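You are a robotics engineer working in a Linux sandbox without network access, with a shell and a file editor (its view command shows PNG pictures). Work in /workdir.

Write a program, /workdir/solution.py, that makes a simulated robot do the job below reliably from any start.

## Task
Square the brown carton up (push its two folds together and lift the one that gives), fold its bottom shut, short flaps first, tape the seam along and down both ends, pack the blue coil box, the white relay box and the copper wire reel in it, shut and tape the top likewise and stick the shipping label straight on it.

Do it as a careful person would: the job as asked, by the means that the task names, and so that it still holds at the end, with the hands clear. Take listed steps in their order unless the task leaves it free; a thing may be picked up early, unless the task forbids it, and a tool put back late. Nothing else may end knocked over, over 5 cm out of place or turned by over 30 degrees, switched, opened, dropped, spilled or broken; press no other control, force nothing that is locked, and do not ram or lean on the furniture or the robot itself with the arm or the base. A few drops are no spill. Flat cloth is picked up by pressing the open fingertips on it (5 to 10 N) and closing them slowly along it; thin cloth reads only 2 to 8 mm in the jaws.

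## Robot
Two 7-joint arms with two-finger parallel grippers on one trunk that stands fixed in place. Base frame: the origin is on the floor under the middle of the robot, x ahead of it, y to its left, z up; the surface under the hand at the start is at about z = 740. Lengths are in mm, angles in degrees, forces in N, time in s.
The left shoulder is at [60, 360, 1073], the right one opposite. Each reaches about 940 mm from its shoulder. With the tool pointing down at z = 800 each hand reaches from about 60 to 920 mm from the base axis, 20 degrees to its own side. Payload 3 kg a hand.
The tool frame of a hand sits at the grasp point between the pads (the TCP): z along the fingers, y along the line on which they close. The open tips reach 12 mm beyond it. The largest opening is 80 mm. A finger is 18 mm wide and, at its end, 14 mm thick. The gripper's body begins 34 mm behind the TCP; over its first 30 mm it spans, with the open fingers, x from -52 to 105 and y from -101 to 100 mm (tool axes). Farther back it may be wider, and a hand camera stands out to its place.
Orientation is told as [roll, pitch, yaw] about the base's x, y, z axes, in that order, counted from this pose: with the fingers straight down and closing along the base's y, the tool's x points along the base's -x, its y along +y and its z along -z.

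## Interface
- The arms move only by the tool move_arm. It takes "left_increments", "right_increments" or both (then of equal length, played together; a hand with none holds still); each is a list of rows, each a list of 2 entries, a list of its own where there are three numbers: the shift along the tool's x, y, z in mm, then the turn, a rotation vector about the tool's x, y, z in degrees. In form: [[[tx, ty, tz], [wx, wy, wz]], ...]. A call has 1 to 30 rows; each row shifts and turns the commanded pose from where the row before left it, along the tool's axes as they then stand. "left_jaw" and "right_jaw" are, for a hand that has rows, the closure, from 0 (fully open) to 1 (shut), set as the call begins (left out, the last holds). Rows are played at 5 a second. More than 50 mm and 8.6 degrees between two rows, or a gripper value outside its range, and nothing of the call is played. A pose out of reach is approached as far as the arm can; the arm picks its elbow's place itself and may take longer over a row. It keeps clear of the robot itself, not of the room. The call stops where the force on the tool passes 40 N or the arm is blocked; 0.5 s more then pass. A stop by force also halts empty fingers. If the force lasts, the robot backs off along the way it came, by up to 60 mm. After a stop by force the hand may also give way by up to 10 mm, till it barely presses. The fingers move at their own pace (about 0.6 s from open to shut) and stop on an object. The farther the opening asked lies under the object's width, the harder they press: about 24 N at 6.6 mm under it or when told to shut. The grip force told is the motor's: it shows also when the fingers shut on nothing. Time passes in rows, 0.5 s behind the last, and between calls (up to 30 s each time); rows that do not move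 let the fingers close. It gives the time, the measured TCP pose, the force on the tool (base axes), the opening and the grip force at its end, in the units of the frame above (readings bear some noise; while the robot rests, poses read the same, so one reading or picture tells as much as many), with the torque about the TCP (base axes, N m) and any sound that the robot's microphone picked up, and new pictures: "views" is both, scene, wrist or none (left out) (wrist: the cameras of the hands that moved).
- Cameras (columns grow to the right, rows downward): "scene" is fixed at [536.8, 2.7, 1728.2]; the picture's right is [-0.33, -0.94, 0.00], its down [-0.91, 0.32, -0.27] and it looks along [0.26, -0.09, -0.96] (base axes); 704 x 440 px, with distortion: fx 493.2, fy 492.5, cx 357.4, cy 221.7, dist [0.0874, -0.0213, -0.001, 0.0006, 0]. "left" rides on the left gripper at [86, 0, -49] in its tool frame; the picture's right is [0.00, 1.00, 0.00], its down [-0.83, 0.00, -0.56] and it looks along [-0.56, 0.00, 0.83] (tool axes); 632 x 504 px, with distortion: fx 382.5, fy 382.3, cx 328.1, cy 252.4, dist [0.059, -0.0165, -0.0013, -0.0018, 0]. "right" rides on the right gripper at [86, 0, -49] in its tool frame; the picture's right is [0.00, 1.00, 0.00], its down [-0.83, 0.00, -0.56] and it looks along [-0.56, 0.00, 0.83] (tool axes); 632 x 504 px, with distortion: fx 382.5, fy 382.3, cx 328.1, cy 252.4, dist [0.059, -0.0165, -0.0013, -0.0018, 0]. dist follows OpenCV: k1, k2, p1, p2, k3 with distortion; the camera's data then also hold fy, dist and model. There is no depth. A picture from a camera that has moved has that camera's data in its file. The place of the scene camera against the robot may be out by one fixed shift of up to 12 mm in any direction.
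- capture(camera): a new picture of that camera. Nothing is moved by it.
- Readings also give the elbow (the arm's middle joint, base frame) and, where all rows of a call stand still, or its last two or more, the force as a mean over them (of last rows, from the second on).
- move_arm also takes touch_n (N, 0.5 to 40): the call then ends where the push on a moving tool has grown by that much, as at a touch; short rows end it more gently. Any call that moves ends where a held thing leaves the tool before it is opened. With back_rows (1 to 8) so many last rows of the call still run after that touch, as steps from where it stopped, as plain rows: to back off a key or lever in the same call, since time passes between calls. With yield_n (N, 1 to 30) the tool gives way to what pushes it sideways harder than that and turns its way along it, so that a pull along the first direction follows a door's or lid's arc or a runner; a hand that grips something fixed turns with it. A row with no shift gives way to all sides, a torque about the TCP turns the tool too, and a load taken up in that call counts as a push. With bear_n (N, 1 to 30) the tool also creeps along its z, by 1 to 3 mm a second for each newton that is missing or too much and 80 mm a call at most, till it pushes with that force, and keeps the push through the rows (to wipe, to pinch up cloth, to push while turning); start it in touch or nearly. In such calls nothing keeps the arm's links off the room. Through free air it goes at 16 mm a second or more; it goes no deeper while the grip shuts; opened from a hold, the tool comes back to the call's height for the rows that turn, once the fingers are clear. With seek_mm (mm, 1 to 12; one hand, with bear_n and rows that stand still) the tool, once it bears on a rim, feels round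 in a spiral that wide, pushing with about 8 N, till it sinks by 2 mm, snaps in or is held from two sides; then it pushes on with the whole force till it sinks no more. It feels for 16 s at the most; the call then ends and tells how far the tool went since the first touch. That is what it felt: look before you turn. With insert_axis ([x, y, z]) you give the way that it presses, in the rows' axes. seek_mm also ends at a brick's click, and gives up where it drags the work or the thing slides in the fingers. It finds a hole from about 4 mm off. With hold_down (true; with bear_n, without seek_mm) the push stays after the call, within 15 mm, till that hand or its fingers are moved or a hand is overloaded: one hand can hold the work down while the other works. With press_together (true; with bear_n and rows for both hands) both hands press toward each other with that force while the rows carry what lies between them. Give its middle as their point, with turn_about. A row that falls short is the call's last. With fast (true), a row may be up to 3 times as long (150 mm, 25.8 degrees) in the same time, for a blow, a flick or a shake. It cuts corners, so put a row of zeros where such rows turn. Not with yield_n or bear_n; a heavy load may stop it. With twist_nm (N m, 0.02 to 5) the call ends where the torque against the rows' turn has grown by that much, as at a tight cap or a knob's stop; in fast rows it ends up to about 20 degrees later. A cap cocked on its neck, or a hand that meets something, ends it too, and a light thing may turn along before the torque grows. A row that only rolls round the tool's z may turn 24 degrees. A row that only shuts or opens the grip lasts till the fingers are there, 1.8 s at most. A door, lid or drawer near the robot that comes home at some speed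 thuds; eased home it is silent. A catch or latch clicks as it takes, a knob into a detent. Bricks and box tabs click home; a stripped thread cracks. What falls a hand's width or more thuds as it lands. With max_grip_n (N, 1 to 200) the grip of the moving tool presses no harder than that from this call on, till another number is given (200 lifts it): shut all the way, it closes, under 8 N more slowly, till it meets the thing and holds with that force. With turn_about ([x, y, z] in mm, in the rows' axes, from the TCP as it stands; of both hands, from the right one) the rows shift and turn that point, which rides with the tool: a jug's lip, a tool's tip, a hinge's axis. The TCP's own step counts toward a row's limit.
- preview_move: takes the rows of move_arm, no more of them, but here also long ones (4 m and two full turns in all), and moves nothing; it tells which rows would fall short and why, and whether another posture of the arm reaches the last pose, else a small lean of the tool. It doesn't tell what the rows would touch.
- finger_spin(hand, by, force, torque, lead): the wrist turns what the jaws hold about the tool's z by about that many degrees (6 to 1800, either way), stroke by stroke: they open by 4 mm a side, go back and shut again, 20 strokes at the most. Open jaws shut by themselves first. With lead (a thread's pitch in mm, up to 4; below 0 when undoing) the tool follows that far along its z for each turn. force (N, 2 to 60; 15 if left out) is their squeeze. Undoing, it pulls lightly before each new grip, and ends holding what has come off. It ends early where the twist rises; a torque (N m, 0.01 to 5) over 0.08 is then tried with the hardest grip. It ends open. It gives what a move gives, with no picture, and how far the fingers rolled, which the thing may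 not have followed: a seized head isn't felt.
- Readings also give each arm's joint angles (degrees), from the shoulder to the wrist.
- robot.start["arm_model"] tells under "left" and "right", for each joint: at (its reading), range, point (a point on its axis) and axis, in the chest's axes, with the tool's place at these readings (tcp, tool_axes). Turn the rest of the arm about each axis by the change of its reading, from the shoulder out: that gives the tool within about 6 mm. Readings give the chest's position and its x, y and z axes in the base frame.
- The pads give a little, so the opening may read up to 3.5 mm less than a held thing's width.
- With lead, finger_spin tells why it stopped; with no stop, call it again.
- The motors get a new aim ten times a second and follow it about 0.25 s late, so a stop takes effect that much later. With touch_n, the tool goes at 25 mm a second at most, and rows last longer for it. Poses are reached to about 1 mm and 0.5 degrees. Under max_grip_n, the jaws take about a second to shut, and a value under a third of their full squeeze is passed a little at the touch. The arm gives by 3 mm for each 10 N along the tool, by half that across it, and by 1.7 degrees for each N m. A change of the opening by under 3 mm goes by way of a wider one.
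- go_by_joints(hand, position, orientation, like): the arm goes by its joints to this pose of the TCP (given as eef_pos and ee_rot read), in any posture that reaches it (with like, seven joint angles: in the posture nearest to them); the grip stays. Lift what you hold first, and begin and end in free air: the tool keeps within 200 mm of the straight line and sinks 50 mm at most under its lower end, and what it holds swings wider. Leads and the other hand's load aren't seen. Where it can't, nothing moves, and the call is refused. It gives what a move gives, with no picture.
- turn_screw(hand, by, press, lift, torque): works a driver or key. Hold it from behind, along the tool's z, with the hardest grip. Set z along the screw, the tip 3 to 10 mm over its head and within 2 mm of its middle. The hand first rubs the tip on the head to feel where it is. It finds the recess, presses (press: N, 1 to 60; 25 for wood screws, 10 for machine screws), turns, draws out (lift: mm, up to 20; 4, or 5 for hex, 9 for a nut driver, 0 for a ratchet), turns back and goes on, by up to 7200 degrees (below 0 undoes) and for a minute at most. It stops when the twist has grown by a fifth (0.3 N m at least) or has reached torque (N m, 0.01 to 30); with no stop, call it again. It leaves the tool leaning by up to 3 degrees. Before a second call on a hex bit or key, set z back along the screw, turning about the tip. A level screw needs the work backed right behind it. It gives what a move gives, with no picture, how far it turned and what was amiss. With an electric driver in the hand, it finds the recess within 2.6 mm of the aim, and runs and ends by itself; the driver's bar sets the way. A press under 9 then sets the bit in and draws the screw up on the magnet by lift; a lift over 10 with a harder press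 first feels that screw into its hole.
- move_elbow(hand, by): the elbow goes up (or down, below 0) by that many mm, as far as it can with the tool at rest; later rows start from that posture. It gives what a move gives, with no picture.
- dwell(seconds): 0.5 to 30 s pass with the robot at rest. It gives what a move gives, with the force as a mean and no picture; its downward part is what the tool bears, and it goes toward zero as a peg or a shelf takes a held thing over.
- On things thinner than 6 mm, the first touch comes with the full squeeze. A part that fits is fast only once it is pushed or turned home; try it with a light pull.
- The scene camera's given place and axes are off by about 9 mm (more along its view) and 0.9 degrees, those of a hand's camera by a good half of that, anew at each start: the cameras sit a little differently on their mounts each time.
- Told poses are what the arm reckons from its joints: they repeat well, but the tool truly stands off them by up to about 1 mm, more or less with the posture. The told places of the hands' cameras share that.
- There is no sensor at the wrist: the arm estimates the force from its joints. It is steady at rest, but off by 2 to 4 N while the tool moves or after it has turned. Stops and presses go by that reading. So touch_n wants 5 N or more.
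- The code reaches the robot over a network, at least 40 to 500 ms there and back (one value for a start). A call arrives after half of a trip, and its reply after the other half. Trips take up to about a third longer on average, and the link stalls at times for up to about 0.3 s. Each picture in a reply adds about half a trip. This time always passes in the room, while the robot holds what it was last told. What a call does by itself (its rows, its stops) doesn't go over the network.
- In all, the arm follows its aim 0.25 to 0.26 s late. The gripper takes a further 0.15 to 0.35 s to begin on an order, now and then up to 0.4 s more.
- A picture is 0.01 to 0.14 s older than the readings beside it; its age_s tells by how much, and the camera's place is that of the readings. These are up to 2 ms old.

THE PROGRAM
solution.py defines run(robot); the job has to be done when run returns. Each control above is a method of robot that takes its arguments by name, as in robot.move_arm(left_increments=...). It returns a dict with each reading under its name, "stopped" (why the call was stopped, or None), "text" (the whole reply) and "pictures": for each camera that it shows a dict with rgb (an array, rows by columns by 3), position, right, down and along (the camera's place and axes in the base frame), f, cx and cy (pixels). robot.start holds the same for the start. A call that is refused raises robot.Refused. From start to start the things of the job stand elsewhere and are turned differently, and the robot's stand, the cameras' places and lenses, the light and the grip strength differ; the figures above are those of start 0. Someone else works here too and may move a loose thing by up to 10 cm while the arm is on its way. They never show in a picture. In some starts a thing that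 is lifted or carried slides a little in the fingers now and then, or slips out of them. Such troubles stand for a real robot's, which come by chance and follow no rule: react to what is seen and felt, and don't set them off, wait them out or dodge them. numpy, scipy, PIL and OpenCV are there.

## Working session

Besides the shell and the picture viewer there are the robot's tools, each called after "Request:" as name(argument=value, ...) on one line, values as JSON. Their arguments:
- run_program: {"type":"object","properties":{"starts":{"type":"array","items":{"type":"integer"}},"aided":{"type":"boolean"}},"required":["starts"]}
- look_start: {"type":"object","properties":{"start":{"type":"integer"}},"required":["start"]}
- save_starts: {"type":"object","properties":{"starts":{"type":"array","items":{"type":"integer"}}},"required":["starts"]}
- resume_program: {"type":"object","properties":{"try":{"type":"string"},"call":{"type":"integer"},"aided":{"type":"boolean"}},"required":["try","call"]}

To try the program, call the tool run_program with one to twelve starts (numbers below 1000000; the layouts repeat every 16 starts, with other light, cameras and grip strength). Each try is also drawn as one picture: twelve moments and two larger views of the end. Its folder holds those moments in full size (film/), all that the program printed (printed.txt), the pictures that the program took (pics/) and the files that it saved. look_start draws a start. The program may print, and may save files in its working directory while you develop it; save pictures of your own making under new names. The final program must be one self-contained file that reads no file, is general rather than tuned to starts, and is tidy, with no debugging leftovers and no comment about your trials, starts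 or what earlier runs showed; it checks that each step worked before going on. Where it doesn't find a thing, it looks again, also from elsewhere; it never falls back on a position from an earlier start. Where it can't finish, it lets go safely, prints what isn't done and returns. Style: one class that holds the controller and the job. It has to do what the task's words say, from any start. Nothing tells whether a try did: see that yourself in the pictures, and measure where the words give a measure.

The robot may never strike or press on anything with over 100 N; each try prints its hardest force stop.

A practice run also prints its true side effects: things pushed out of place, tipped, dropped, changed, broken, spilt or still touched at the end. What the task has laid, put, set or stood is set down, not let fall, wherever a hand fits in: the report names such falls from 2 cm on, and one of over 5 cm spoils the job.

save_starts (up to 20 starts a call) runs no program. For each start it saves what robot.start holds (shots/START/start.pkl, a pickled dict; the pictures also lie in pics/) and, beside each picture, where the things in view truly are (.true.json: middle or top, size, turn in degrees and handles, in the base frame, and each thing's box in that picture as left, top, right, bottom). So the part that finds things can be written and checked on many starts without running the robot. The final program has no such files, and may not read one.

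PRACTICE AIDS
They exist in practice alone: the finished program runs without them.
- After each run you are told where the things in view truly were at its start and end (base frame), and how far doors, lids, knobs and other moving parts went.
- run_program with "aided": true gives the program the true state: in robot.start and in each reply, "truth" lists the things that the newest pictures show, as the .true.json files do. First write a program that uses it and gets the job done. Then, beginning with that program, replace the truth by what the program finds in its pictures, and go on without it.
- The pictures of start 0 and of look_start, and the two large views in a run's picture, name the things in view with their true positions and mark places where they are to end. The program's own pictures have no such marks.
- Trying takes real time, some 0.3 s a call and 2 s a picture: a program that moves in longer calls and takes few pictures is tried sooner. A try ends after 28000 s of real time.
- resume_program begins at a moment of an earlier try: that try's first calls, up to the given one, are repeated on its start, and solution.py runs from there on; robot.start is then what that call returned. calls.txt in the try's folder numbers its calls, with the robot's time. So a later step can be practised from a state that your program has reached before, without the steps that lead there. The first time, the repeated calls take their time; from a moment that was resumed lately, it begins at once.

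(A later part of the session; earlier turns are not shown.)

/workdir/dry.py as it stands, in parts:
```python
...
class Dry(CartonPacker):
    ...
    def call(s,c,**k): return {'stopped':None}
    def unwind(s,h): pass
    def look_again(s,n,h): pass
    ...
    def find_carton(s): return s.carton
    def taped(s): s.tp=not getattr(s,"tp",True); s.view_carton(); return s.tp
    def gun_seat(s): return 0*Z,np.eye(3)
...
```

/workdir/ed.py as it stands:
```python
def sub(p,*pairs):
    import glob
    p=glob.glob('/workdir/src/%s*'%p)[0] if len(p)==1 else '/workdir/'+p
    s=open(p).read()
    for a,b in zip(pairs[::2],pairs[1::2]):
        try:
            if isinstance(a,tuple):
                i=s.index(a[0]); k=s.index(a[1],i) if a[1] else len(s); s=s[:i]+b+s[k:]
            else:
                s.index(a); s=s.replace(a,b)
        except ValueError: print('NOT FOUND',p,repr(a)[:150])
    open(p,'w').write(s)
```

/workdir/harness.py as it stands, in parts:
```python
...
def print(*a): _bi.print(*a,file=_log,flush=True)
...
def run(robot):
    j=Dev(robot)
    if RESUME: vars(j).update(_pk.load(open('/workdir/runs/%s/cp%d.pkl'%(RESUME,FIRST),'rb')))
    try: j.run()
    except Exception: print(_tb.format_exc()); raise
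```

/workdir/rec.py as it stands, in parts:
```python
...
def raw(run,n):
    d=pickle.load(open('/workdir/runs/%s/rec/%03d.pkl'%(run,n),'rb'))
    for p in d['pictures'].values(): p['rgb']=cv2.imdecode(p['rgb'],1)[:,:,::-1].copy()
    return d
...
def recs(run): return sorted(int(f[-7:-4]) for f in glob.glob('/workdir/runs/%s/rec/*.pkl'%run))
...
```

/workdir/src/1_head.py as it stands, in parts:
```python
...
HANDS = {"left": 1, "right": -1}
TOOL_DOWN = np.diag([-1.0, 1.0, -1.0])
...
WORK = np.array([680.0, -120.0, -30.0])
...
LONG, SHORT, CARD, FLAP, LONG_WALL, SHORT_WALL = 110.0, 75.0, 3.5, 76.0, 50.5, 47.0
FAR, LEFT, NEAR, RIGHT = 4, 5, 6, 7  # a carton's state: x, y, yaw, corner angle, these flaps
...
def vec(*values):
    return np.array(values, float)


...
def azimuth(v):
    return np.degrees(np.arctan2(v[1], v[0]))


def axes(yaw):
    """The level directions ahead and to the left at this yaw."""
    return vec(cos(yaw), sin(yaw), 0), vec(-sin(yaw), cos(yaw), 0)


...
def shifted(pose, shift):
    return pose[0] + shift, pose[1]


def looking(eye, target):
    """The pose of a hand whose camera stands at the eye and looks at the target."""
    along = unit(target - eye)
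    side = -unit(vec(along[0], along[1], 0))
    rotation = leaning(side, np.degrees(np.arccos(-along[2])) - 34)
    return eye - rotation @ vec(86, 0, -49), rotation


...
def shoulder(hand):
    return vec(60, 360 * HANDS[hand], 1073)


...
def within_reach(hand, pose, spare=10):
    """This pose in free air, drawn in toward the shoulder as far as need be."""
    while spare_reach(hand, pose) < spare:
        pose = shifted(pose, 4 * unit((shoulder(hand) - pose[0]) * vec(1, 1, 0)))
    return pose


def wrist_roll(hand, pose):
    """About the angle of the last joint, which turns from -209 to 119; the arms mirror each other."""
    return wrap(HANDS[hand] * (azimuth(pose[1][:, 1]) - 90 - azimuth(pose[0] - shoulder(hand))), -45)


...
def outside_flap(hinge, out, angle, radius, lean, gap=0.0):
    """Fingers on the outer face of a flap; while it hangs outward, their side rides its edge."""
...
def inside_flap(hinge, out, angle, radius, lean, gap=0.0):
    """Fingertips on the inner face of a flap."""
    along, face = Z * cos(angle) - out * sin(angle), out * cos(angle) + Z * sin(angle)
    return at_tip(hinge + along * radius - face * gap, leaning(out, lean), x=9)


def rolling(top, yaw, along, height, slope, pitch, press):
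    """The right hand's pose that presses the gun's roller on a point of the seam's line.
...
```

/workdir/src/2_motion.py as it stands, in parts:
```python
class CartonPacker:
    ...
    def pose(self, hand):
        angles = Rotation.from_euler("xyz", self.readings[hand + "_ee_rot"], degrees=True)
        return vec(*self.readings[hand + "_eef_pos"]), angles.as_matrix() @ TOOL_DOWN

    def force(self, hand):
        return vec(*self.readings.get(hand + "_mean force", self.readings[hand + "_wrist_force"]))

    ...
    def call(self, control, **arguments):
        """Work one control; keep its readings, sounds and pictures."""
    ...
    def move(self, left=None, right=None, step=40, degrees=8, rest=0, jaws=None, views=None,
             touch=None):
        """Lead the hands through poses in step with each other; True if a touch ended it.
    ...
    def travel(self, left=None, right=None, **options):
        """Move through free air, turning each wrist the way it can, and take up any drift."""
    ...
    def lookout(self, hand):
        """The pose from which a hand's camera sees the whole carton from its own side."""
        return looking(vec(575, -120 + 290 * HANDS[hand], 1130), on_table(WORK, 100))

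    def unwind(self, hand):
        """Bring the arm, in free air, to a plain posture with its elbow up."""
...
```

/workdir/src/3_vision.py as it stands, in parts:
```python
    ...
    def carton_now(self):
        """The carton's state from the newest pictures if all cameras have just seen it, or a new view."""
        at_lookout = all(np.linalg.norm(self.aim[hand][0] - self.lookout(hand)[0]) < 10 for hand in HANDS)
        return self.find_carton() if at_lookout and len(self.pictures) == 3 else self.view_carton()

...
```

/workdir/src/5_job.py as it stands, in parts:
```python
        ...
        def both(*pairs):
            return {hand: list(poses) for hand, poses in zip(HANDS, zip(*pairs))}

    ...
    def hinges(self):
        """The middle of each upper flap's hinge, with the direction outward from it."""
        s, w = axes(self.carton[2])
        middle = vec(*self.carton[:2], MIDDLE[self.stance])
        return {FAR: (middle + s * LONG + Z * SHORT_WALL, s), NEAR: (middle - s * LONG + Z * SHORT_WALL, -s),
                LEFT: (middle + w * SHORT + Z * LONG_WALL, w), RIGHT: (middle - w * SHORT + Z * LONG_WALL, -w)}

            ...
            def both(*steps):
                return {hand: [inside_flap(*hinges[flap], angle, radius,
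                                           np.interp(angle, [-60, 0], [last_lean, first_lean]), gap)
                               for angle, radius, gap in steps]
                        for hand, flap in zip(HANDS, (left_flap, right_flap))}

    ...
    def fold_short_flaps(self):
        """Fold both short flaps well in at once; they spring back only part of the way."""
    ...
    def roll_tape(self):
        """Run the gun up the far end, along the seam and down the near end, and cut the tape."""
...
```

```bash
cd /workdir && cat > /tmp/e.py <<'EOF'
from ed import sub
sub('5', ('    def roll_tape(self):', '    def taped(self):'), '''    def roll_tape(self):
        """Run the gun up the far end, along the seam and down the near end, and cut the tape."""
        top, yaw, far, near = self.top(), self.carton[2], LONG + CARD, -LONG - CARD
        s, w = axes(yaw)
        offset, droop = self.gun_seat()

        def at(*point):
            position, rotation = rolling(top, yaw, *point)
            return position - rotation @ droop.T @ offset, rotation @ droop.T

        def roll(*points, sound="rip"):
            self.move(right=[at(*point) for point in points], step=8, degrees=4, rest=4)
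            return sound in self.heard

        def lay_tail(along, slope, pitch, first, *heights):
            """Roll over an end wall, pressing harder at each height till tape is heard to come off."""
            press = next((press for press in range(6, 31, 3) if roll((along, first, slope, pitch, press))), 0)
            for height in heights if press else ():
                any(roll((along, height, slope, pitch, press + more)) for more in (3, 6, 9))
            return press

        self.call("move_elbow", hand="right", by=150)
        self.move(right=[at(138, 0, 90, 88, 0), at(126, -46, 90, 85, 0)], step=20)
        if not lay_tail(far, 90, 85, -46, -30, -11):
            raise RuntimeError("the tape doesn't take on the far end")
        if not roll(*((far, 0, slope, 76 + slope / 10, 9) for slope in (90, 70, 45, 20, 0)),
                    (105, 0, 0, 75, 11), (60, 0, 0, 70, 11), (0, 0, 0, 65, 10)):
            raise RuntimeError("the tape doesn't run off the roll")
        pin = outside_flap(top - CARD * Z + SHORT * w - 20 * s, w, 90, 22, 32)
        self.move(left=[shifted(self.aim["left"], 37 * Z - 10 * s),
                        shifted(self.aim["left"], 52 * Z + 110 * w - 20 * s), shifted(pin, 40 * Z)],
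                  jaws={"left": 40})
        self.move(left=shifted(pin, -8 * Z), step=10)
        roll((-50, 0, 0, 55, 10), (-108, 0, 0, 46, 10))
        self.move(right=[at(near - 8, 8, 0, 40, 0), at(near - 20, 10, -90, 28, 0),
                         at(near - 10, -11, -90, 15, 0)], step=14, degrees=6)
        lay_tail(near, -90, 15, -11, -31, -47)
        roll((near, -45, -90, 20, 2), (near, -45, -90, 40, 2))
        for pitch in (45, 49, 53):
            if roll((near, -45, -90, pitch, 8), sound="snap"):
                break
        self.move(right=[at(-135, -45, -90, pitch, 0), at(-170, -40, -90, pitch, 0),
                         shifted(at(-168, 60, -90, 50, 0), -50 * w)], step=20)
        self.move(left=[shifted(pin, 50 * Z + 30 * w), self.lookout("left")])

''',
'if self.carton_now()[4:].min() < 75:', 'if self.carton_now()[4:].min() < 60:',
'''        self.travel(looking(top - 250 * s + 40 * w + 90 * Z, top - end * s - 20 * Z),
                    looking(top + 220 * s - 90 * w + 90 * Z, top + end * s - 20 * Z), views="wrist")
''','''        self.travel(looking(top - 250 * s + 40 * w + 90 * Z, top - end * s - 20 * Z),
                    within_reach("right", looking(top + 220 * s - 90 * w + 90 * Z, top + end * s - 20 * Z)),
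                    views="wrist")
''',
'''        if self.force("right")[2] < 4:
            raise RuntimeError("the right flap isn't under the fingers")
''','',
'''            self.find_carton()
        first = min(self.carton[LEFT], 80)''','''            if self.find_carton()[RIGHT] < 60:
                raise RuntimeError("the right flap isn't under the fingers")
        first = min(self.carton[LEFT], 80)''',
'if self.find_carton()[4:].min() < 70:','if self.find_carton()[4:].min() < 60:',
'(abs(start[:3] - WORK) < (14, 14, 4))','(abs(start[:3] - WORK) < (12, 12, 3))',
('        first_lean, last_lean = (20, 5) if', '        for _ in range(3):'), '''        leans = {LEFT: (5, 20), RIGHT: (5, 20), NEAR: (5, 20), FAR: (0, 8)}
''',
'''                return {hand: [inside_flap(*hinges[flap], angle, radius,
                                           np.interp(angle, [-60, 0], [last_lean, first_lean]), gap)
''','''                return {hand: [inside_flap(*hinges[flap], angle, radius,
                                           np.interp(angle, [-60, 0], leans[flap]), gap)
''',
'''            self.travel(**both((0, 135, 12 + start)''','''            self.unwind(*HANDS)
            self.travel(**both((0, 135, 12 + start)''',
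'''            self.unwind("left")
            self.fold_short_flaps()''','''            self.unwind(*HANDS)
            self.fold_short_flaps()''')
sub('2', ('    def unwind(self, hand):', None), '''    def unwind(self, *hands):
        """Bring the arms, in free air, to a plain posture with the elbow up."""
        for hand in hands:
            position, rotation = self.aim[hand]
            angles = Rotation.from_matrix(rotation @ TOOL_DOWN).as_euler("xyz", degrees=True)
            like = [-HANDS[hand] * azimuth(position - shoulder(hand)), 10, 0, 110, 0, 60,
                    wrist_roll(hand, self.aim[hand])]
            self.call("go_by_joints", hand=hand, position=position.tolist(),
                      orientation=angles.tolist(), like=[float(angle) for angle in like])
            self.aim[hand] = self.pose(hand)

''')
EOF
./py /tmp/e.py; grep -n "def unwind" -B3 -A14 src/2_motion.py | tail -22; sed -i 's/def unwind(s,h)/def unwind(s,*h)/' dry.py; grep -h -A1 'unwind\|fold_short_flaps l' runs/054_start6/log.txt | head -8 | cut -c1-200; ./py - <<'EOF'
from rec import *
for run in('054_start6','054_start13','054_start2','054_start9'):
    print(run,raw(run,{'054_start6':100,'054_start13':100}.get(run,81))['readings']['right_gripper_force'])
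    for n in recs(run):
        r=raw(run,n)['readings']
        if 70<n<95 or run[-1] in '29' and 55<n<75: print('  ',n,vec(*r['left_joint angles']).round(),vec(*r['left_elbow']).round(),vec(*r['right_joint angles']).round(),vec(*r['right_elbow']).round())
    break
EOF
```

```text
123-        """The pose from which a hand's camera sees the whole carton from its own side."""
124-        return looking(vec(575, -120 + 290 * HANDS[hand], 1130), on_table(WORK, 100))
125-
126:    def unwind(self, *hands):
127-        """Bring the arms, in free air, to a plain posture with the elbow up."""
128-        for hand in hands:
129-            position, rotation = self.aim[hand]
130-            angles = Rotation.from_matrix(rotation @ TOOL_DOWN).as_euler("xyz", degrees=True)
131-            like = [-HANDS[hand] * azimuth(position - shoulder(hand)), 10, 0, 110, 0, 60,
132-                    wrist_roll(hand, self.aim[hand])]
133-            self.call("go_by_joints", hand=hand, position=position.tolist(),
134-                      orientation=angles.tolist(), like=[float(angle) for angle in like])
135-            self.aim[hand] = self.pose(hand)
136-
 80 249.9 seal>shut>fold_short_flaps l[562 -56 979] e0.9 F[-2  1  4] w55.9 r[ 803 -200  983] e1.4 F[ 2 -4  0] w56.3  
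 81 255.0 seal>shut>fold_short_flaps l[626 -94 910] e4.7 F[0 0 9] w56.1 r[ 749 -167  904] e1.8 F[ 0 -2  2] w56.3  
 82 258.2 seal>shut>fold_short_flaps l[ 619  -89 1050] e0.4 F[1 2 6] w55.9 r[ 765 -177 1028] e1.9 F[ 1 -2  0] w56.3  
 83 261.2 seal>shut>fold_short_flaps r[ 607 -321 1100] e1.0 F[ 1 -1 -1] w56.3  PIC
054_start6 22.3
   74 [-50.  36.  88. 109. -33.  62. -22.] [ 245.  452. 1326.] [  88.   37. -102.  117.   50.   78. -101.] [ 146. -187. 1336.]
   78 [-50.  35.  88. 109. -32.  62. -23.] [ 241.  447. 1330.] [  88.   37. -102.  116.   50.   78. -100.] [ 147. -187. 1336.]
   83 [ 32.  19.   8. 106. -13.  28.  18.] [ 208.  255. 1345.] [  90.   32. -101.  117.   46.   74.  -98.] [ 141. -205. 1349.]
   88 [ 11.  35.  26.  79. -14.  63. -84.] [ 292.  278. 1287.] [  65.   40.  -59.  114.   96.   55. -109.] [ 223. -179. 1290.]
   91 [ 56.  33. -14. 115.  19. -13.  -3.] [ 210.  171. 1293.] [  91.   30. -101.  117.   44.   73.  -96.] [ 139. -217. 1356.]
   94 [ 56.  33. -14. 115.  19. -13.  -3.] [ 211.  171. 1293.] [-20.  44.   1.  81.  -0.  55. -37.] [ 322. -456. 1243.]
```

```bash
cd /workdir && wc -l src/* && cat build.sh && ./py dry.py 13 0 2>&1 | tail -40
```

```text
  407 src/1_head.py
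  136 src/2_motion.py
  425 src/3_vision.py
  205 src/4_plan.py
  605 src/5_job.py
    4 src/9_tail.py
 1782 total
#!/bin/bash
# build.sh final | [EXP=file] build.sh LAST [RUN FIRST]
cd /workdir; cat src/*.py > solution.py
if [ "$1" != final ]; then echo "LAST=${1:-99}; RESUME='$2'; FIRST=${3:-0}; ONCE=${ONCE:-0}" >> solution.py; cat harness.py >> solution.py; [ -n "$EXP" ] && cat $EXP >> solution.py; fi
python3 -m py_compile solution.py; [ -n "$2" ] && grep "^== $3 " runs/$2/log.txt; true
pick:1200 l feeder 13:10
pick:1193 r reach 13:12
pick:1200 r reach 13:7
set_down:1212 r reach 13:10
set_down:1213 r reach 13:7
set_down:1216 r reach 13:11
pop_open:1325 l table 13:12 0:12
pop_open:1326 l table 13:9 0:9
pop_open:1326 r table 13:10 0:10
pop_open:1329 l table 13:9 0:9
pop_open:1337 l table 13:9 0:9
pop_open:1341 l table 13:11 0:11
overfold:1350 l table 13:11 0:11
overfold:1351 l table 13:9 0:9
overfold:1352 l table 13:9 0:9
overfold:1355 l table 13:9 0:9
splay:1461 l reach 13:12 0:12
splay:1464 l reach 13:10 0:10
fold_short_flaps:1489 r reach 13:12 0:12
fold_right_flap:1507 hands 13:4 0:4
shut:1534 hands 13:6 0:6
shut:1541 hands 13:-3 0:-3
shut:1543 hands 13:3 0:3
take_gun:1569 r reach 13:-13
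roll_tape:1606 hands 13:1 0:1
roll_tape:1610 hands 13:-3 0:-3
put_gun_back:1576 r reach 13:-14
drag:1239 l feeder 13:1
drag:1239 l goods 13:-4 0:-5
drag:1240 l feeder 13:1
drag:1240 l goods 13:-4 0:4
drag:1241 l feeder 13:10
drag:1241 l goods 13:4
take_label:1704 l feeder 13:2 0:2
stick_label:1725 r reach 13:8 0:8
stick_label:1726 hands 13:0 0:0
stick_label:1727 hands 13:7 0:7
stick_label:1729 hands 13:11 0:11
stick_label:1733 hands 13:4 0:4
```

```bash
cd /workdir && cat src/5_job.py
```

```text
    # ------------------------------------------------------------ handling loose things

    def look_again(self, name, hand):
        """Update a thing's place from the hand's newest picture; it must still be about there."""
        before = self.places[name]
        sight = self.spot(name, [self.pictures[hand]], before, 40)
        if sight is None:
            self.rise(hand, height=1000)
            self.find(name)
            raise RuntimeError(f"the {name} isn't where it was")
        self.places[name] = sight.place
        if (np.linalg.norm(sight.place[:2] - before[:2]) > 15
                or abs(wrap(sight.place[2] - before[2], 0, THINGS[name].period)) > 10):
            raise RuntimeError(f"the {name} has moved")

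    def pick(self, name, hand, pose_at, opening, width):
        """Go to a thing, looking at it on the way, and grip it; `pose_at(place)` is the grasp."""
        pose = pose_at(self.places[name])
        hover = shifted(pose, -HOVER * pose[1][:, 2])
        self.travel(**{hand: [shifted(hover, 70 * Z), hover]}, jaws={hand: opening}, views="wrist")
        self.look_again(name, hand)
        pose = pose_at(self.places[name])
        self.move(**{hand: shifted(pose, -45 * pose[1][:, 2])}, step=25, views="wrist" if name in GOODS else None)
        if name in GOODS:
            self.look_again(name, hand)
            pose = pose_at(self.places[name])
        if self.move(**{hand: pose}, step=10, touch=12):
            raise RuntimeError(f"the fingers met something above the {name}")
        if abs(self.grip(hand, 0) - width + 1) > 5:
            self.grip(hand, opening)
            raise RuntimeError(f"the {name} isn't well in the jaws")
        self.held[hand] = SimpleNamespace(name=name, pose=pose, opening=opening, width=width)

    def set_down(self, hand, pose, lift):
        """Carry what the hand holds to a pose, lower it till it stands, and let go."""
        held = self.held[hand]
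        above = shifted(pose, lift * Z)
        self.rise(hand, height=above[0][2])
        self.travel(**{hand: [above, shifted(pose, 25 * Z)]}, step=30, degrees=7)
        self.move(**{hand: pose}, step=6, touch=8)
        self.grip(hand, held.opening)
        del self.held[hand]
        self.move(**{hand: shifted(self.aim[hand], -HOVER * pose[1][:, 2])}, views="wrist")

    def shift_good(self, name, spot, grasp, setting):
        """Move a good to another place on the table."""
        hand, thing = grasp.hand, THINGS[name]
        other = "left" if hand == "right" else "right"
        if abs(self.aim[other][0][1]) < 500:
            self.park(other)
        self.pick(name, hand, lambda place: self.grasp_pose(name, place, grasp), grasp.opening, thing.size[1])
        start, end = self.aim[hand], self.grasp_pose(name, spot, setting)
        way = np.vstack([disc(120, 0) * k + start[0] + (end[0] - start[0]) * share
                         for k in (0.3, 0.65, 1) for share in np.linspace(0, 1, 12)])
        obstacles = self.obstacles(name) + [self.carton_solid()]
        lift = next((lift for lift in (45, 60, 100) if clearance(way + (lift - 30) * Z, obstacles) > 8), 200)
        self.set_down(hand, end, lift)
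        self.places[name] = spot
        self.look_again(name, hand)
        self.rise(hand)

    def drag(self, hand, start, end, opening, press):
        """Press the fingertips on a thing, by so many mm, and slide it along the table."""
        self.travel(**{hand: [shifted(start, 130 * Z - 30 * start[1][:, 2]), shifted(start, 25 * Z)]},
                    jaws={hand: opening})
        self.move(**{hand: shifted(start, -press * Z)}, step=8, rest=1)
        self.move(**{hand: shifted(end, -press * Z)}, step=12, degrees=3, rest=1)
        self.move(**{hand: [shifted(end, 30 * Z), shifted(end, 130 * Z - 30 * end[1][:, 2])]})

    def nudge_good(self, name, spot, way):
        """Slide a good that can't be gripped where it stands."""
        hand = way[0]
        self.park("left" if hand == "right" else "right")
        pose = self.nudging(name, self.places[name], *way)
        self.travel(**{hand: shifted(pose, 60 * Z - HOVER * pose[1][:, 2])}, jaws={hand: 80}, views="wrist")
        self.look_again(name, hand)
        self.drag(hand, *(self.nudging(name, place, *way) for place in (self.places[name], spot)), 4, 4)
        self.places[name] = spot
        self.rise(hand)
        self.find(name)

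    def arrange(self, goods, keep_free):
        """Move goods about until these are out of the way and stand fit for packing."""
        for _ in range(4):
            for action, name, spot, *way in self.plan_moves(goods, keep_free):
                action(name, spot, *way)
                if np.linalg.norm(self.places[name][:2] - spot[:2]) > 8:
                    break
            else:
                return
        raise RuntimeError("the goods are still in the way")

    def let_go(self):
        """Put back what the hands still hold, but for the sticky label, and take them up and away."""
        for hand in HANDS:
            held = self.held.get(hand)
            try:
                if held and self.opening(hand) < held.width / 2:
                    del self.held[hand]
                elif held and held.name == GUN:
                    self.put_gun_back()
                elif held and held.name in GOODS:
                    self.set_down(hand, held.pose, 180)
                if hand not in self.held and self.opening(hand) < 10:
                    self.grip(hand, 40)
                self.rise(hand, height=max(1000, self.aim[hand][0][2] + 20))
            except RuntimeError as trouble:
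                print(f"Taking the {hand} hand away: {trouble}")

    # ------------------------------------------------------------ erecting the carton

    def make_room(self):
        """Choose where to open the carton, and move the goods that are in the way."""
        self.site = self.choose_site()
        keep_free = np.vstack([self.opening_room(self.site)[0], self.working_room()])
        self.arrange(GOODS, keep_free[keep_free[:, 2] < TABLE + 65])

    def drag_carton(self, start, end, height):
        """Slide the carton along the table under the right hand's open fingertips."""
        self.drag("right", *(at_tip(on_table(place, height), leaning(-axes(place[2])[0], 0))
                             for place in (start, end)), 80, 7)

    def square_up(self):
        """Open the flat carton and fold it beyond square, so that it springs back to square."""
        for _ in range(8):
            state = self.view_carton()
            off_site = abs(state[:3] - self.site) / (12, 12, 4)
            if state[3] > 70:
                return
            if state[3] > 15:
                self.overfold(state[:3], state[3])
            elif off_site.max() > 1:
                middles = [place - vec(*axes(place[2])[1][:2], 0) * SHORT for place in (state[:3], self.site)]
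                self.drag_carton(*middles, 11.6)
                self.carton[:3] = self.site
            else:
                self.pop_open(state[:3])
        raise RuntimeError("the carton doesn't stay square")

    def squeeze(self, yaw):
        """The force with which the hands press toward each other across this direction."""
        return (self.force("left") - self.force("right")) @ axes(yaw)[1] / 2

    def pop_open(self, site):
        """Push the two folds together and lift the right one, which gives."""
        def left(press):
            return at_left_fold(site, 1, -press, 1.6)

        self.travel([at_left_fold(site, 0, 12, 120), at_left_fold(site, 0, 12, 25)],
                    [at_right_fold(site, 0, -12, 125), at_right_fold(site, 0, -12, 30)],
                    jaws={"left": 56, "right": 56})
        self.move(at_left_fold(site, 1, 8, 4), at_right_fold(site, 0, -8, 10), step=10)
        self.move([left(-4), left(11)], [at_right_fold(site, 0, press, 7.5) for press in (-4, 11)],
                  step=3, rest=2)
        self.move(right=at_right_fold(site, 0, 11, 31), step=6, rest=2)
        self.move(left(4), [at_right_fold(site, 20, 6), at_right_fold(site, 27, 4), at_right_fold(site, 33, 4)],
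                  step=6, rest=3)
        if self.squeeze(site[2]) > 16:
            self.move(left(2), [at_right_fold(site, 20, 0), at_right_fold(site, 0, 5, 10)], step=10)
            self.move(at_left_fold(site, 1, 12, 4), at_right_fold(site, 0, -12, 10), step=8)
            self.rise(*HANDS, height=900)
            return
        self.move(right=[at_right_fold(site, angle, 4) for angle in (39, 45)], step=10, rest=1)
        self.move(left=at_left_fold(site, 22, -2, 8.2), step=10)
        self.move(right=[at_right_fold(site, angle, 2) for angle in (50, 55, 60)], step=10, rest=4)
        self.move(right=[at_right_fold(site, 45, -1), at_right_fold(site, 30, -6),
                         at_right_fold(site, 22, -20)], step=12)
        self.move([at_left_fold(site, 22, 15, 14), at_left_fold(site, 10, 30, 180)],
                  [at_right_fold(site, 22, -22, 10), at_right_fold(site, 22, -22, 130)])
        self.carton[3] = 21

    def overfold(self, site, angle):
        """Lead the risen fold over to the other side, as far as the creases go, and back."""
        beside = astride_fold(site, angle, -10, -10)
        self.travel([at_left_fold(site, 12, 20, 130), at_left_fold(site, 12, 14, 25)],
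                    [shifted(beside, 80 * Z), shifted(beside, 25 * Z)], jaws={"left": 56, "right": 50})
        self.move(at_left_fold(site, 12, 10, 7), astride_fold(site, angle, -3, -8), step=12)
        self.move(at_left_fold(site, 12, 1.5, 5.2), astride_fold(site, angle, 2, 2), step=4)
        self.move(at_left_fold(site, 24, 2.5, 8.8),
                  [astride_fold(site, a, 3, 2) for a in np.linspace(angle, 70, 8)[1:]], step=10)
        upright = range(74, 99, 6)
        self.move([at_left_fold(site, 24, max(3, 27 - 74 * cos(a) / sin(a)), 8.8) for a in upright],
                  [astride_fold(site, a, 8, 1) for a in upright], step=6, rest=1)
        self.move(left=[at_left_fold(site, 24, 45, 20), at_left_fold(site, 24, 85, 150),
                        at_left_fold(site, 0, 220, 250)])
        self.move(right=[astride_fold(site, a, 7) for a in np.linspace(102, 133, 8)], step=10, rest=10)
        self.move(right=[astride_fold(site, a, 0) for a in range(125, 74, -10)], step=15, rest=1)
        self.move(right=shifted(self.aim["right"], 100 * Z - 30 * axes(site[2])[1]))
        self.carton[3] = 78

    def tumble(self, tumble, start, end, stance, state):
        """Squeeze the carton between both hands, turn it, and see that it is as meant."""
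        def both(*pairs):
            return {hand: list(poses) for hand, poses in zip(HANDS, zip(*pairs))}

        def at(progress, lift, press):
            return tumbling(tumble, start, end, progress, lift, press)

        self.travel(**both(at(0, 110, -40), at(0, 0, -18)), jaws={"left": 44, "right": 44})
        try:
            self.move(**both(at(0, 0, -6)), step=8)
            self.move(**both(at(0, 0, 5)), step=3, rest=2)
            if self.squeeze(start[2]) < 4:
                raise RuntimeError("the carton isn't between the hands")
            self.move(**both(*(at(k, 11, 5) for k in np.linspace(0, 1, 10))), step=15, degrees=5)
            self.move(**both(at(1, -1, 5)), step=4, rest=1)
        except RuntimeError as trouble:
            print(f"Turning the carton: {trouble}")
        apart = {hand: side * axes(end[2])[1] for hand, side in HANDS.items()}
        self.move(**{hand: shifted(self.aim[hand], 23 * apart[hand]) for hand in HANDS}, step=10)
        self.move(**{hand: shifted(self.aim[hand], 27 * apart[hand] + 130 * Z) for hand in HANDS})
        before = self.stance, self.carton
        self.stance, self.carton = stance, state
        try:
            self.view_carton()
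        except RuntimeError:
            self.stance, self.carton = before
            raise

    def stand_up(self):
        """Stand the squared carton on its top flaps."""
        state = self.carton_now()
        start = state[:3] - vec(*axes(state[2])[1][:2], 0) * 112 * cos(state[3]) / sin(state[3])
        end = turning_place(self.site)
        self.tumble(STAND_UP, start, end, "bottom up", vec(*end[:2], -90, 88, 0, 0, 0, 0))

    def turn_over(self):
        """Turn the carton end over end, in two quarter turns, onto its taped bottom."""
        state, turning = self.carton_now(), turning_place(self.site)
        if self.stance == "bottom up" and (abs(state[:3] - turning) > (15, 15, 5)).any():
            self.tumble(SWIVEL, state[:3], turning, "bottom up", vec(*turning, *state[3:]))
        if self.stance == "bottom up":
            end = turning - 15 * X
            self.tumble(ONTO_END, self.carton[:3], end, "on end", vec(*end, 90, 0, 0, 0, 0))
        end = turning + 20 * X
        self.tumble(ONTO_BOTTOM, self.carton[:3], end, "upright", vec(*end, 90, 0, 0, 0, 0))

    # ------------------------------------------------------------ flaps

    def hinges(self):
        """The middle of each upper flap's hinge, with the direction outward from it."""
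        s, w = axes(self.carton[2])
        middle = vec(*self.carton[:2], MIDDLE[self.stance])
        return {FAR: (middle + s * LONG + Z * SHORT_WALL, s), NEAR: (middle - s * LONG + Z * SHORT_WALL, -s),
                LEFT: (middle + w * SHORT + Z * LONG_WALL, w), RIGHT: (middle - w * SHORT + Z * LONG_WALL, -w)}

    def align(self):
        """Lead the standing carton by its right flap to the working place."""
        for _ in range(3):
            start = self.carton_now().copy()
            if (abs(start[:3] - WORK) < (12, 12, 3)).all():
                return
            angle = np.clip(start[RIGHT], -40, 30)

            def pose(progress, up):
                place = start[:3] + (WORK - start[:3]) * progress
                s, w = axes(place[2])
                along = Z * cos(angle) + w * sin(angle)
                hinge = vec(*place[:2], MIDDLE[self.stance] + LONG_WALL + up) - w * (SHORT + CARD / 2)
                return hinge + 58 * along, frame(-along, -s)

            self.travel(right=[pose(0, 90), pose(0, 0)], jaws={"right": 56})
            if self.grip("right", 0) < 0.5:
                raise RuntimeError("the flap isn't in the jaws")
            self.move(right=[pose(k, 1) for k in np.linspace(0.2, 1, 5)], step=15, degrees=5)
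            self.grip("right", 40)
            self.move(right=pose(1, 90))
            self.carton[:3] = WORK
        raise RuntimeError("the carton doesn't stay at the working place")

    def splay(self, left_flap, right_flap):
        """Bend two opposite flaps outward till they stay out of the way."""
        leans = {LEFT: (5, 20), RIGHT: (5, 20), NEAR: (5, 20), FAR: (0, 8)}
        for _ in range(3):
            state = self.carton_now()
            if max(state[left_flap], state[right_flap]) < -45:
                return
            hinges = self.hinges()
            start = min(40, max(0, state[left_flap], state[right_flap]))
< truncated lines 280-317 >
...0 - first.min()) / 10) + 1)
        self.move(*paths(*(both(angles, -2 * (angles.min() < 0)) for angles in steps)), step=12, rest=5)
        self.move(*paths(both((100, 100)), both((70, 70), 8), both((70, 70), 20, 70)), step=15)
        self.carton[[NEAR, FAR]] = 65
        self.travel(right=self.lookout("right"), views="both")
        if self.find_carton()[[NEAR, FAR]].min() < 35:
            raise RuntimeError("a short flap hasn't stayed folded")

    def fold_right_flap(self):
        """Fold the right long flap down and keep the right hand on it."""
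        hinge, out = self.hinges()[RIGHT]
        first = min(self.carton[RIGHT], 80)

        def at(angle, gap=0.0):
            return outside_flap(hinge + 20 * axes(self.carton[2])[0], out, angle, 58 if angle < 50 else 50, 42, gap)

        self.travel(right=[shifted(at(first, 24), 70 * Z), at(first, 24)], jaws={"right": 40})
        self.move(right=[at(angle, -2 * (angle < 50)) for angle in (*np.arange(first, 88, 11), 92, 96)],
                  step=12, rest=2)
        self.carton[[NEAR, FAR, RIGHT]] = 90

    def astride_seam(self, angle, gap=0.0, up=0.0):
        """The left hand at the left flap's near end; once that is shut, on both long flaps."""
        hinge, w = self.hinges()[LEFT]
        s = axes(self.carton[2])[0]
        if angle < 0:
            point = hinge + w * (CARD * cos(angle) - FLAP * sin(angle) - 2) + Z * (FLAP * cos(angle) - 18)
        else:
            point = hinge + w * (CARD * cos(angle) - 58 * sin(angle)) + Z * (58 * cos(angle) + CARD * sin(angle))
        return at_tip(point + w * (gap - 22) - s * 85 + Z * up, leaning(-s, 45), x=9)

    def shut(self):
        """Fold the short flaps, then the long ones, and leave the left hand holding them down."""
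        if self.carton_now()[4:].min() > 25:
            self.fold_right_flap()
        else:
            self.open_out()
            self.unwind(*HANDS)
            self.fold_short_flaps()
            s, w = axes(self.carton[2])
            hold = at_tip(self.hinges()[LEFT][0] - 35 * w, frame(0.1 * s - 0.05 * w - Z, w))
            self.move(left=[shifted(hold, 85 * Z), shifted(hold, 50 * Z)], jaws={"left": 80})
            self.move(left=shifted(hold, -20 * Z), step=12)
            self.fold_right_flap()
            self.move(left=[shifted(hold, 15 * Z), shifted(hold, 70 * Z + 20 * w),
                            shifted(hold, 100 * Z + 60 * w - 60 * s)], views="both")
            if self.find_carton()[RIGHT] < 60:
                raise RuntimeError("the right flap isn't under the fingers")
        first = min(self.carton[LEFT], 80)
        self.travel(left=[self.astride_seam(first, 18, 70), self.astride_seam(first, 18, max(first / 4, 0))],
                    jaws={"left": 44})
        self.move(left=[*(self.astride_seam(angle) for angle in (*np.arange(first, 88, 11), 92, 98)),
                        self.astride_seam(98, 0, -5)], step=12, rest=2)
        self.move(right=[shifted(self.aim["right"], 50 * Z - 30 * axes(self.carton[2])[1]),
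                         self.lookout("right")], views="both")
        self.carton[LEFT] = 90
        if self.find_carton()[4:].min() < 60:
            raise RuntimeError("the flaps aren't shut")

    # ------------------------------------------------------------ taping

    def top(self):
        """The middle of the shut carton's upper face."""
        return vec(*self.carton[:2], MIDDLE[self.stance] + LONG_WALL + CARD / 2)

    def beyond_far_end(self):
        """Two poses that lead the gun, nose down, from the right to above the carton's far end."""
        above = [rolling(self.top(), self.carton[2], 138, 20, 90, pitch, 0) for pitch in (80, 88)]
        return [shifted(above[0], -150 * axes(self.carton[2])[1]), above[1]]

    def take_gun(self):
        def grasp(place):
            return on_table(place, 28.6), leaning(-axes(place[2])[0], 0)

        self.travel(right=(vec(560, -500, 1050), TOOL_DOWN))
        self.unwind("right")
        self.pick(GUN, "right", grasp, 60, 22.5)
        self.gun_home = self.gun_home or (self.places[GUN], self.aim["right"])
        self.rise("right", height=970)
        self.move(right=self.beyond_far_end(), step=30, degrees=6, views="wrist")

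    def put_gun_back(self):
        """Take the gun back over the carton, the way that it came, and lay it where it was."""
        place, pose = self.gun_home
        if self.aim["right"][1][2, 2] > -0.5:
            middle = shifted(rolling(self.top(), self.carton[2], 0, 100, 0, 70, 0), -90 * axes(self.carton[2])[1])
            self.move(right=[shifted(self.aim["right"], 40 * Z), middle, self.beyond_far_end()[0],
                             within_reach("right", shifted(pose, 230 * Z))], step=35, degrees=7)
        self.set_down("right", pose, 150)
        self.places[GUN], self.gun_home = place, None

    def roll_tape(self):
        """Run the gun up the far end, along the seam and down the near end, and cut the tape."""
        top, yaw, far, near = self.top(), self.carton[2], LONG + CARD, -LONG - CARD
        s, w = axes(yaw)
        offset, droop = self.gun_seat()

        def at(*point):
            position, rotation = rolling(top, yaw, *point)
            return position - rotation @ droop.T @ offset, rotation @ droop.T

        def roll(*points, sound="rip"):
            self.move(right=[at(*point) for point in points], step=8, degrees=4, rest=4)
            return sound in self.heard

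        def lay_tail(along, slope, pitch, first, *heights):
            """Roll over an end wall, pressing harder at each height till tape is heard to come off."""
            press = next((press for press in range(6, 31, 3) if roll((along, first, slope, pitch, press))), 0)
            for height in heights if press else ():
                any(roll((along, height, slope, pitch, press + more)) for more in (3, 6, 9))
            return press

        self.call("move_elbow", hand="right", by=150)
        self.move(right=[at(138, 0, 90, 88, 0), at(126, -46, 90, 85, 0)], step=20)
        if not lay_tail(far, 90, 85, -46, -30, -11):
            raise RuntimeError("the tape doesn't take on the far end")
        if not roll(*((far, 0, slope, 76 + slope / 10, 9) for slope in (90, 70, 45, 20, 0)),
                    (105, 0, 0, 75, 11), (60, 0, 0, 70, 11), (0, 0, 0, 65, 10)):
            raise RuntimeError("the tape doesn't run off the roll")
        pin = outside_flap(top - CARD * Z + SHORT * w - 20 * s, w, 90, 22, 32)
        self.move(left=[shifted(self.aim["left"], 37 * Z - 10 * s),
                        shifted(self.aim["left"], 52 * Z + 110 * w - 20 * s), shifted(pin, 40 * Z)],
                  jaws={"left": 40})
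        self.move(left=shifted(pin, -8 * Z), step=10)
        roll((-50, 0, 0, 55, 10), (-108, 0, 0, 46, 10))
        self.move(right=[at(near - 8, 8, 0, 40, 0), at(near - 20, 10, -90, 28, 0),
                         at(near - 10, -11, -90, 15, 0)], step=14, degrees=6)
        lay_tail(near, -90, 15, -11, -31, -47)
        roll((near, -45, -90, 20, 2), (near, -45, -90, 40, 2))
        for pitch in (45, 49, 53):
            if roll((near, -45, -90, pitch, 8), sound="snap"):
                break
        self.move(right=[at(-135, -45, -90, pitch, 0), at(-170, -40, -90, pitch, 0),
                         shifted(at(-168, 60, -90, 50, 0), -50 * w)], step=20)
        self.move(left=[shifted(pin, 50 * Z + 30 * w), self.lookout("left")])

    def taped(self):
        """Whether tape is seen along the whole seam and down both ends."""
        if self.carton_now()[4:].min() < 60:
            return False
        top, (s, w), end = self.top(), axes(self.carton[2]), LONG + CARD
        if self.tape_cover(top - 102 * s, s, 204, Z) < 0.9:
            return False
        self.travel(looking(top - 250 * s + 40 * w + 90 * Z, top - end * s - 20 * Z),
                    within_reach("right", looking(top + 220 * s - 90 * w + 90 * Z, top + end * s - 20 * Z)),
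                    views="wrist")
        tails = [self.tape_cover(top + side * end * s - 10 * Z, -Z, 28, side * s) for side in (1, -1)]
        self.rise(*HANDS, height=1050)
        return min(tails) > 0.8

    def seal(self):
        """Shut the flaps on top and tape them, unless that is seen to be done."""
        if self.taped():
            return
        self.shut()
        self.take_gun()
        self.roll_tape()
        self.put_gun_back()
        if not self.taped():
            raise RuntimeError("the tape doesn't cover the seam and both ends")

    # ------------------------------------------------------------ packing and labelling

    def pack(self, name):
        """Set one good on the carton's floor, with the hand turned so that it fits in."""
        self.open_out()
        self.park("right")
        thing = THINGS[name]
        if name not in self.places:
            self.find(name)
        self.arrange([name], placed(disc(90, 0), self.carton))
        grasp = self.packing_grasps(name, self.places[name])[0]
        self.pick(name, "left", lambda place: self.grasp_pose(name, place, grasp), grasp.opening, thing.size[1])
        lean, shift, _, (along, across, height), roll = thing.pack
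        s, w = axes(self.carton[2])
        pose = at_tip(on_table(self.carton, height) + s * along + w * across, turn(w, -roll) @ leaning(-w, lean))
        above = shifted(pose, (190 - height) * Z)
        self.rise("left", height=above[0][2])
        self.travel(left=[above, shifted(pose, 30 * Z)], step=35)
        self.move(left=pose, step=6, touch=14)
        self.grip("left", thing.size[1] + (22 if roll else 10))
        del self.held["left"], self.places[name]
        self.move(left=[shifted(pose, 20 * Z - 0.3 * roll * s), shifted(above, -roll * s)], step=20, views="both")
        lid = 0.7 * plate(*thing.size[:2], 0) + (thing.size[2] + 5) * Z
        middle = on_table(self.carton) + s * along + w * (across - shift)
        score, _ = self.search(lambda place: [("not card", [placed(lid, place)])], "any", middle[:2], 18,
                               [self.carton[2] + 90], [self.pictures["left"]], 3.0)
        if score < 0.5:
            raise RuntimeError(f"the {name} isn't seen in the carton")

    def pinching(self, place, back=0.0, up=0.0):
        """The left jaws above and below the label's free end."""
        ahead, left = axes(place[2])
        return at_tip(on_table(place, 74.6 + up) - ahead * (36 + back), frame(ahead - Z, left))

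    def take_label(self):
        """Pinch the label's free end and peel it off upward."""
        def room(shift):
            poses = [self.pinching(self.places[LABEL], back, up) for back, up in ((0, 0), (45, 0), (45, 60))]
            return clearance(hand_points(poses, 44), [self.carton_solid(self.carton + np.pad(shift, (0, 6)))])

        state = self.carton_now()
        w = axes(state[2])[1][:2]
        shift = next((-k * w for k in range(0, 100, 15) if room(-k * w) > 12), -100 * w)
        if shift.any():
            self.drag_carton(state[:3], state[:3] + vec(*shift, 0), self.top()[2] - TABLE)
            self.carton[:2] += shift
            self.view_carton()
        place = self.places[LABEL]
        ahead = axes(place[2])[0]
        self.travel(left=looking(on_table(place, 260) - 190 * ahead, on_table(place, 75)), views="wrist")
        self.look_again(LABEL, "left")
        place = self.places[LABEL]
        self.travel(left=[self.pinching(place, 45, 80), self.pinching(place, 45)], jaws={"left": 44})
        self.move(left=self.pinching(place), step=12)
        self.grip("left", 0)
        self.held["left"] = SimpleNamespace(name=LABEL, width=0)
        self.move(left=self.pinching(place, 0, 130), step=10, views="both")

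    def stick_label(self):
        """Lay the label on the left flap, free end first, pin it, let go and dab it down."""
        if "left" not in self.held:
            self.take_label()
        s, w = axes(self.carton[2])
        line = self.top() + 38 * w

        def laying(angle, up, back=0.0):
            return at_tip(line + s * (45 - 82 * cos(angle) - back) + Z * (82 * sin(angle) + up), frame(s - Z, w))

        def dabbing(along, up):
            return at_tip(line + s * along + Z * up, leaning(s, 20), x=9)

        self.travel(left=[laying(53, 50), laying(53, 8)], step=30)
        self.move(left=[laying(53, -2), laying(45, -2), laying(35, -2), laying(25, -2), laying(15, -1),
                        laying(9, 0)], step=8, views="both")
        self.travel(right=[dabbing(85, 110), dabbing(85, 20)], jaws={"right": 16})
        self.move(right=[dabbing(34, 12), dabbing(34, -4)], step=8, rest=1)
        self.move(left=laying(9, 6), jaws={"left": 14}, rest=4)
        del self.held["left"]
        self.move(left=[laying(9, 6, 15), laying(9, 6, 40)], step=6)
        self.move(left=shifted(laying(9, 90, 60), 130 * w))
        for along in (5, -20, -45):
            self.move(right=[dabbing(along + 25, 15), dabbing(along, 15), dabbing(along, -4)], step=10, rest=1)
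        self.move(right=[dabbing(-45, 30), dabbing(-45, 110)])
        if not self.labelled():
            raise RuntimeError("the label isn't seen straight on the top")

    def labelled(self):
        """Whether the whole label is seen on the carton's top, in line with the seam."""
        state = self.carton_now()
        pictures = list(self.pictures.values())

        def model(place):
            return [placed(plate(100, 64, self.top()[2] - TABLE), place)]

        score, place = self.search(lambda place: [("light", model(place))], "any", state[:2], 60,
                                   state[2] + np.arange(-20, 21, 5), pictures, 3.0)
        place, share, _ = self.refine(model, "not card", place, vec(10, 10, 6), pictures, (10, 5, 2))
        return score > 0.5 and share > 0.5 and abs(place[2] - state[2]) < 8

    # ------------------------------------------------------------ the job

    def steps(self):
        return [("find the things", self.survey),
                ("make room", self.make_room),
                ("square the carton up", self.square_up),
                ("stand it up", self.stand_up),
                ("shut and tape the bottom", self.seal),
                ("turn it over", self.turn_over),
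                *((f"pack the {name}", lambda name=name: self.pack(name)) for name in GOODS),
                ("shut and tape the top", self.seal),
                ("stick the label on", self.stick_label)]

    def attempt(self, title, step):
        for _ in range(5):
            try:
                step()
                return True
            except RuntimeError as trouble:
                print(f"Trying to {title}: {trouble}")
                self.let_go()
        return False

    def run(self):
        steps = self.steps()
        while steps and self.attempt(*steps[0]):
            steps.pop(0)
        self.attempt("take the hands away", lambda: self.park(*HANDS))
        print("Not done: " + "; ".join(title for title, _ in steps) if steps else "The job is done.")
```

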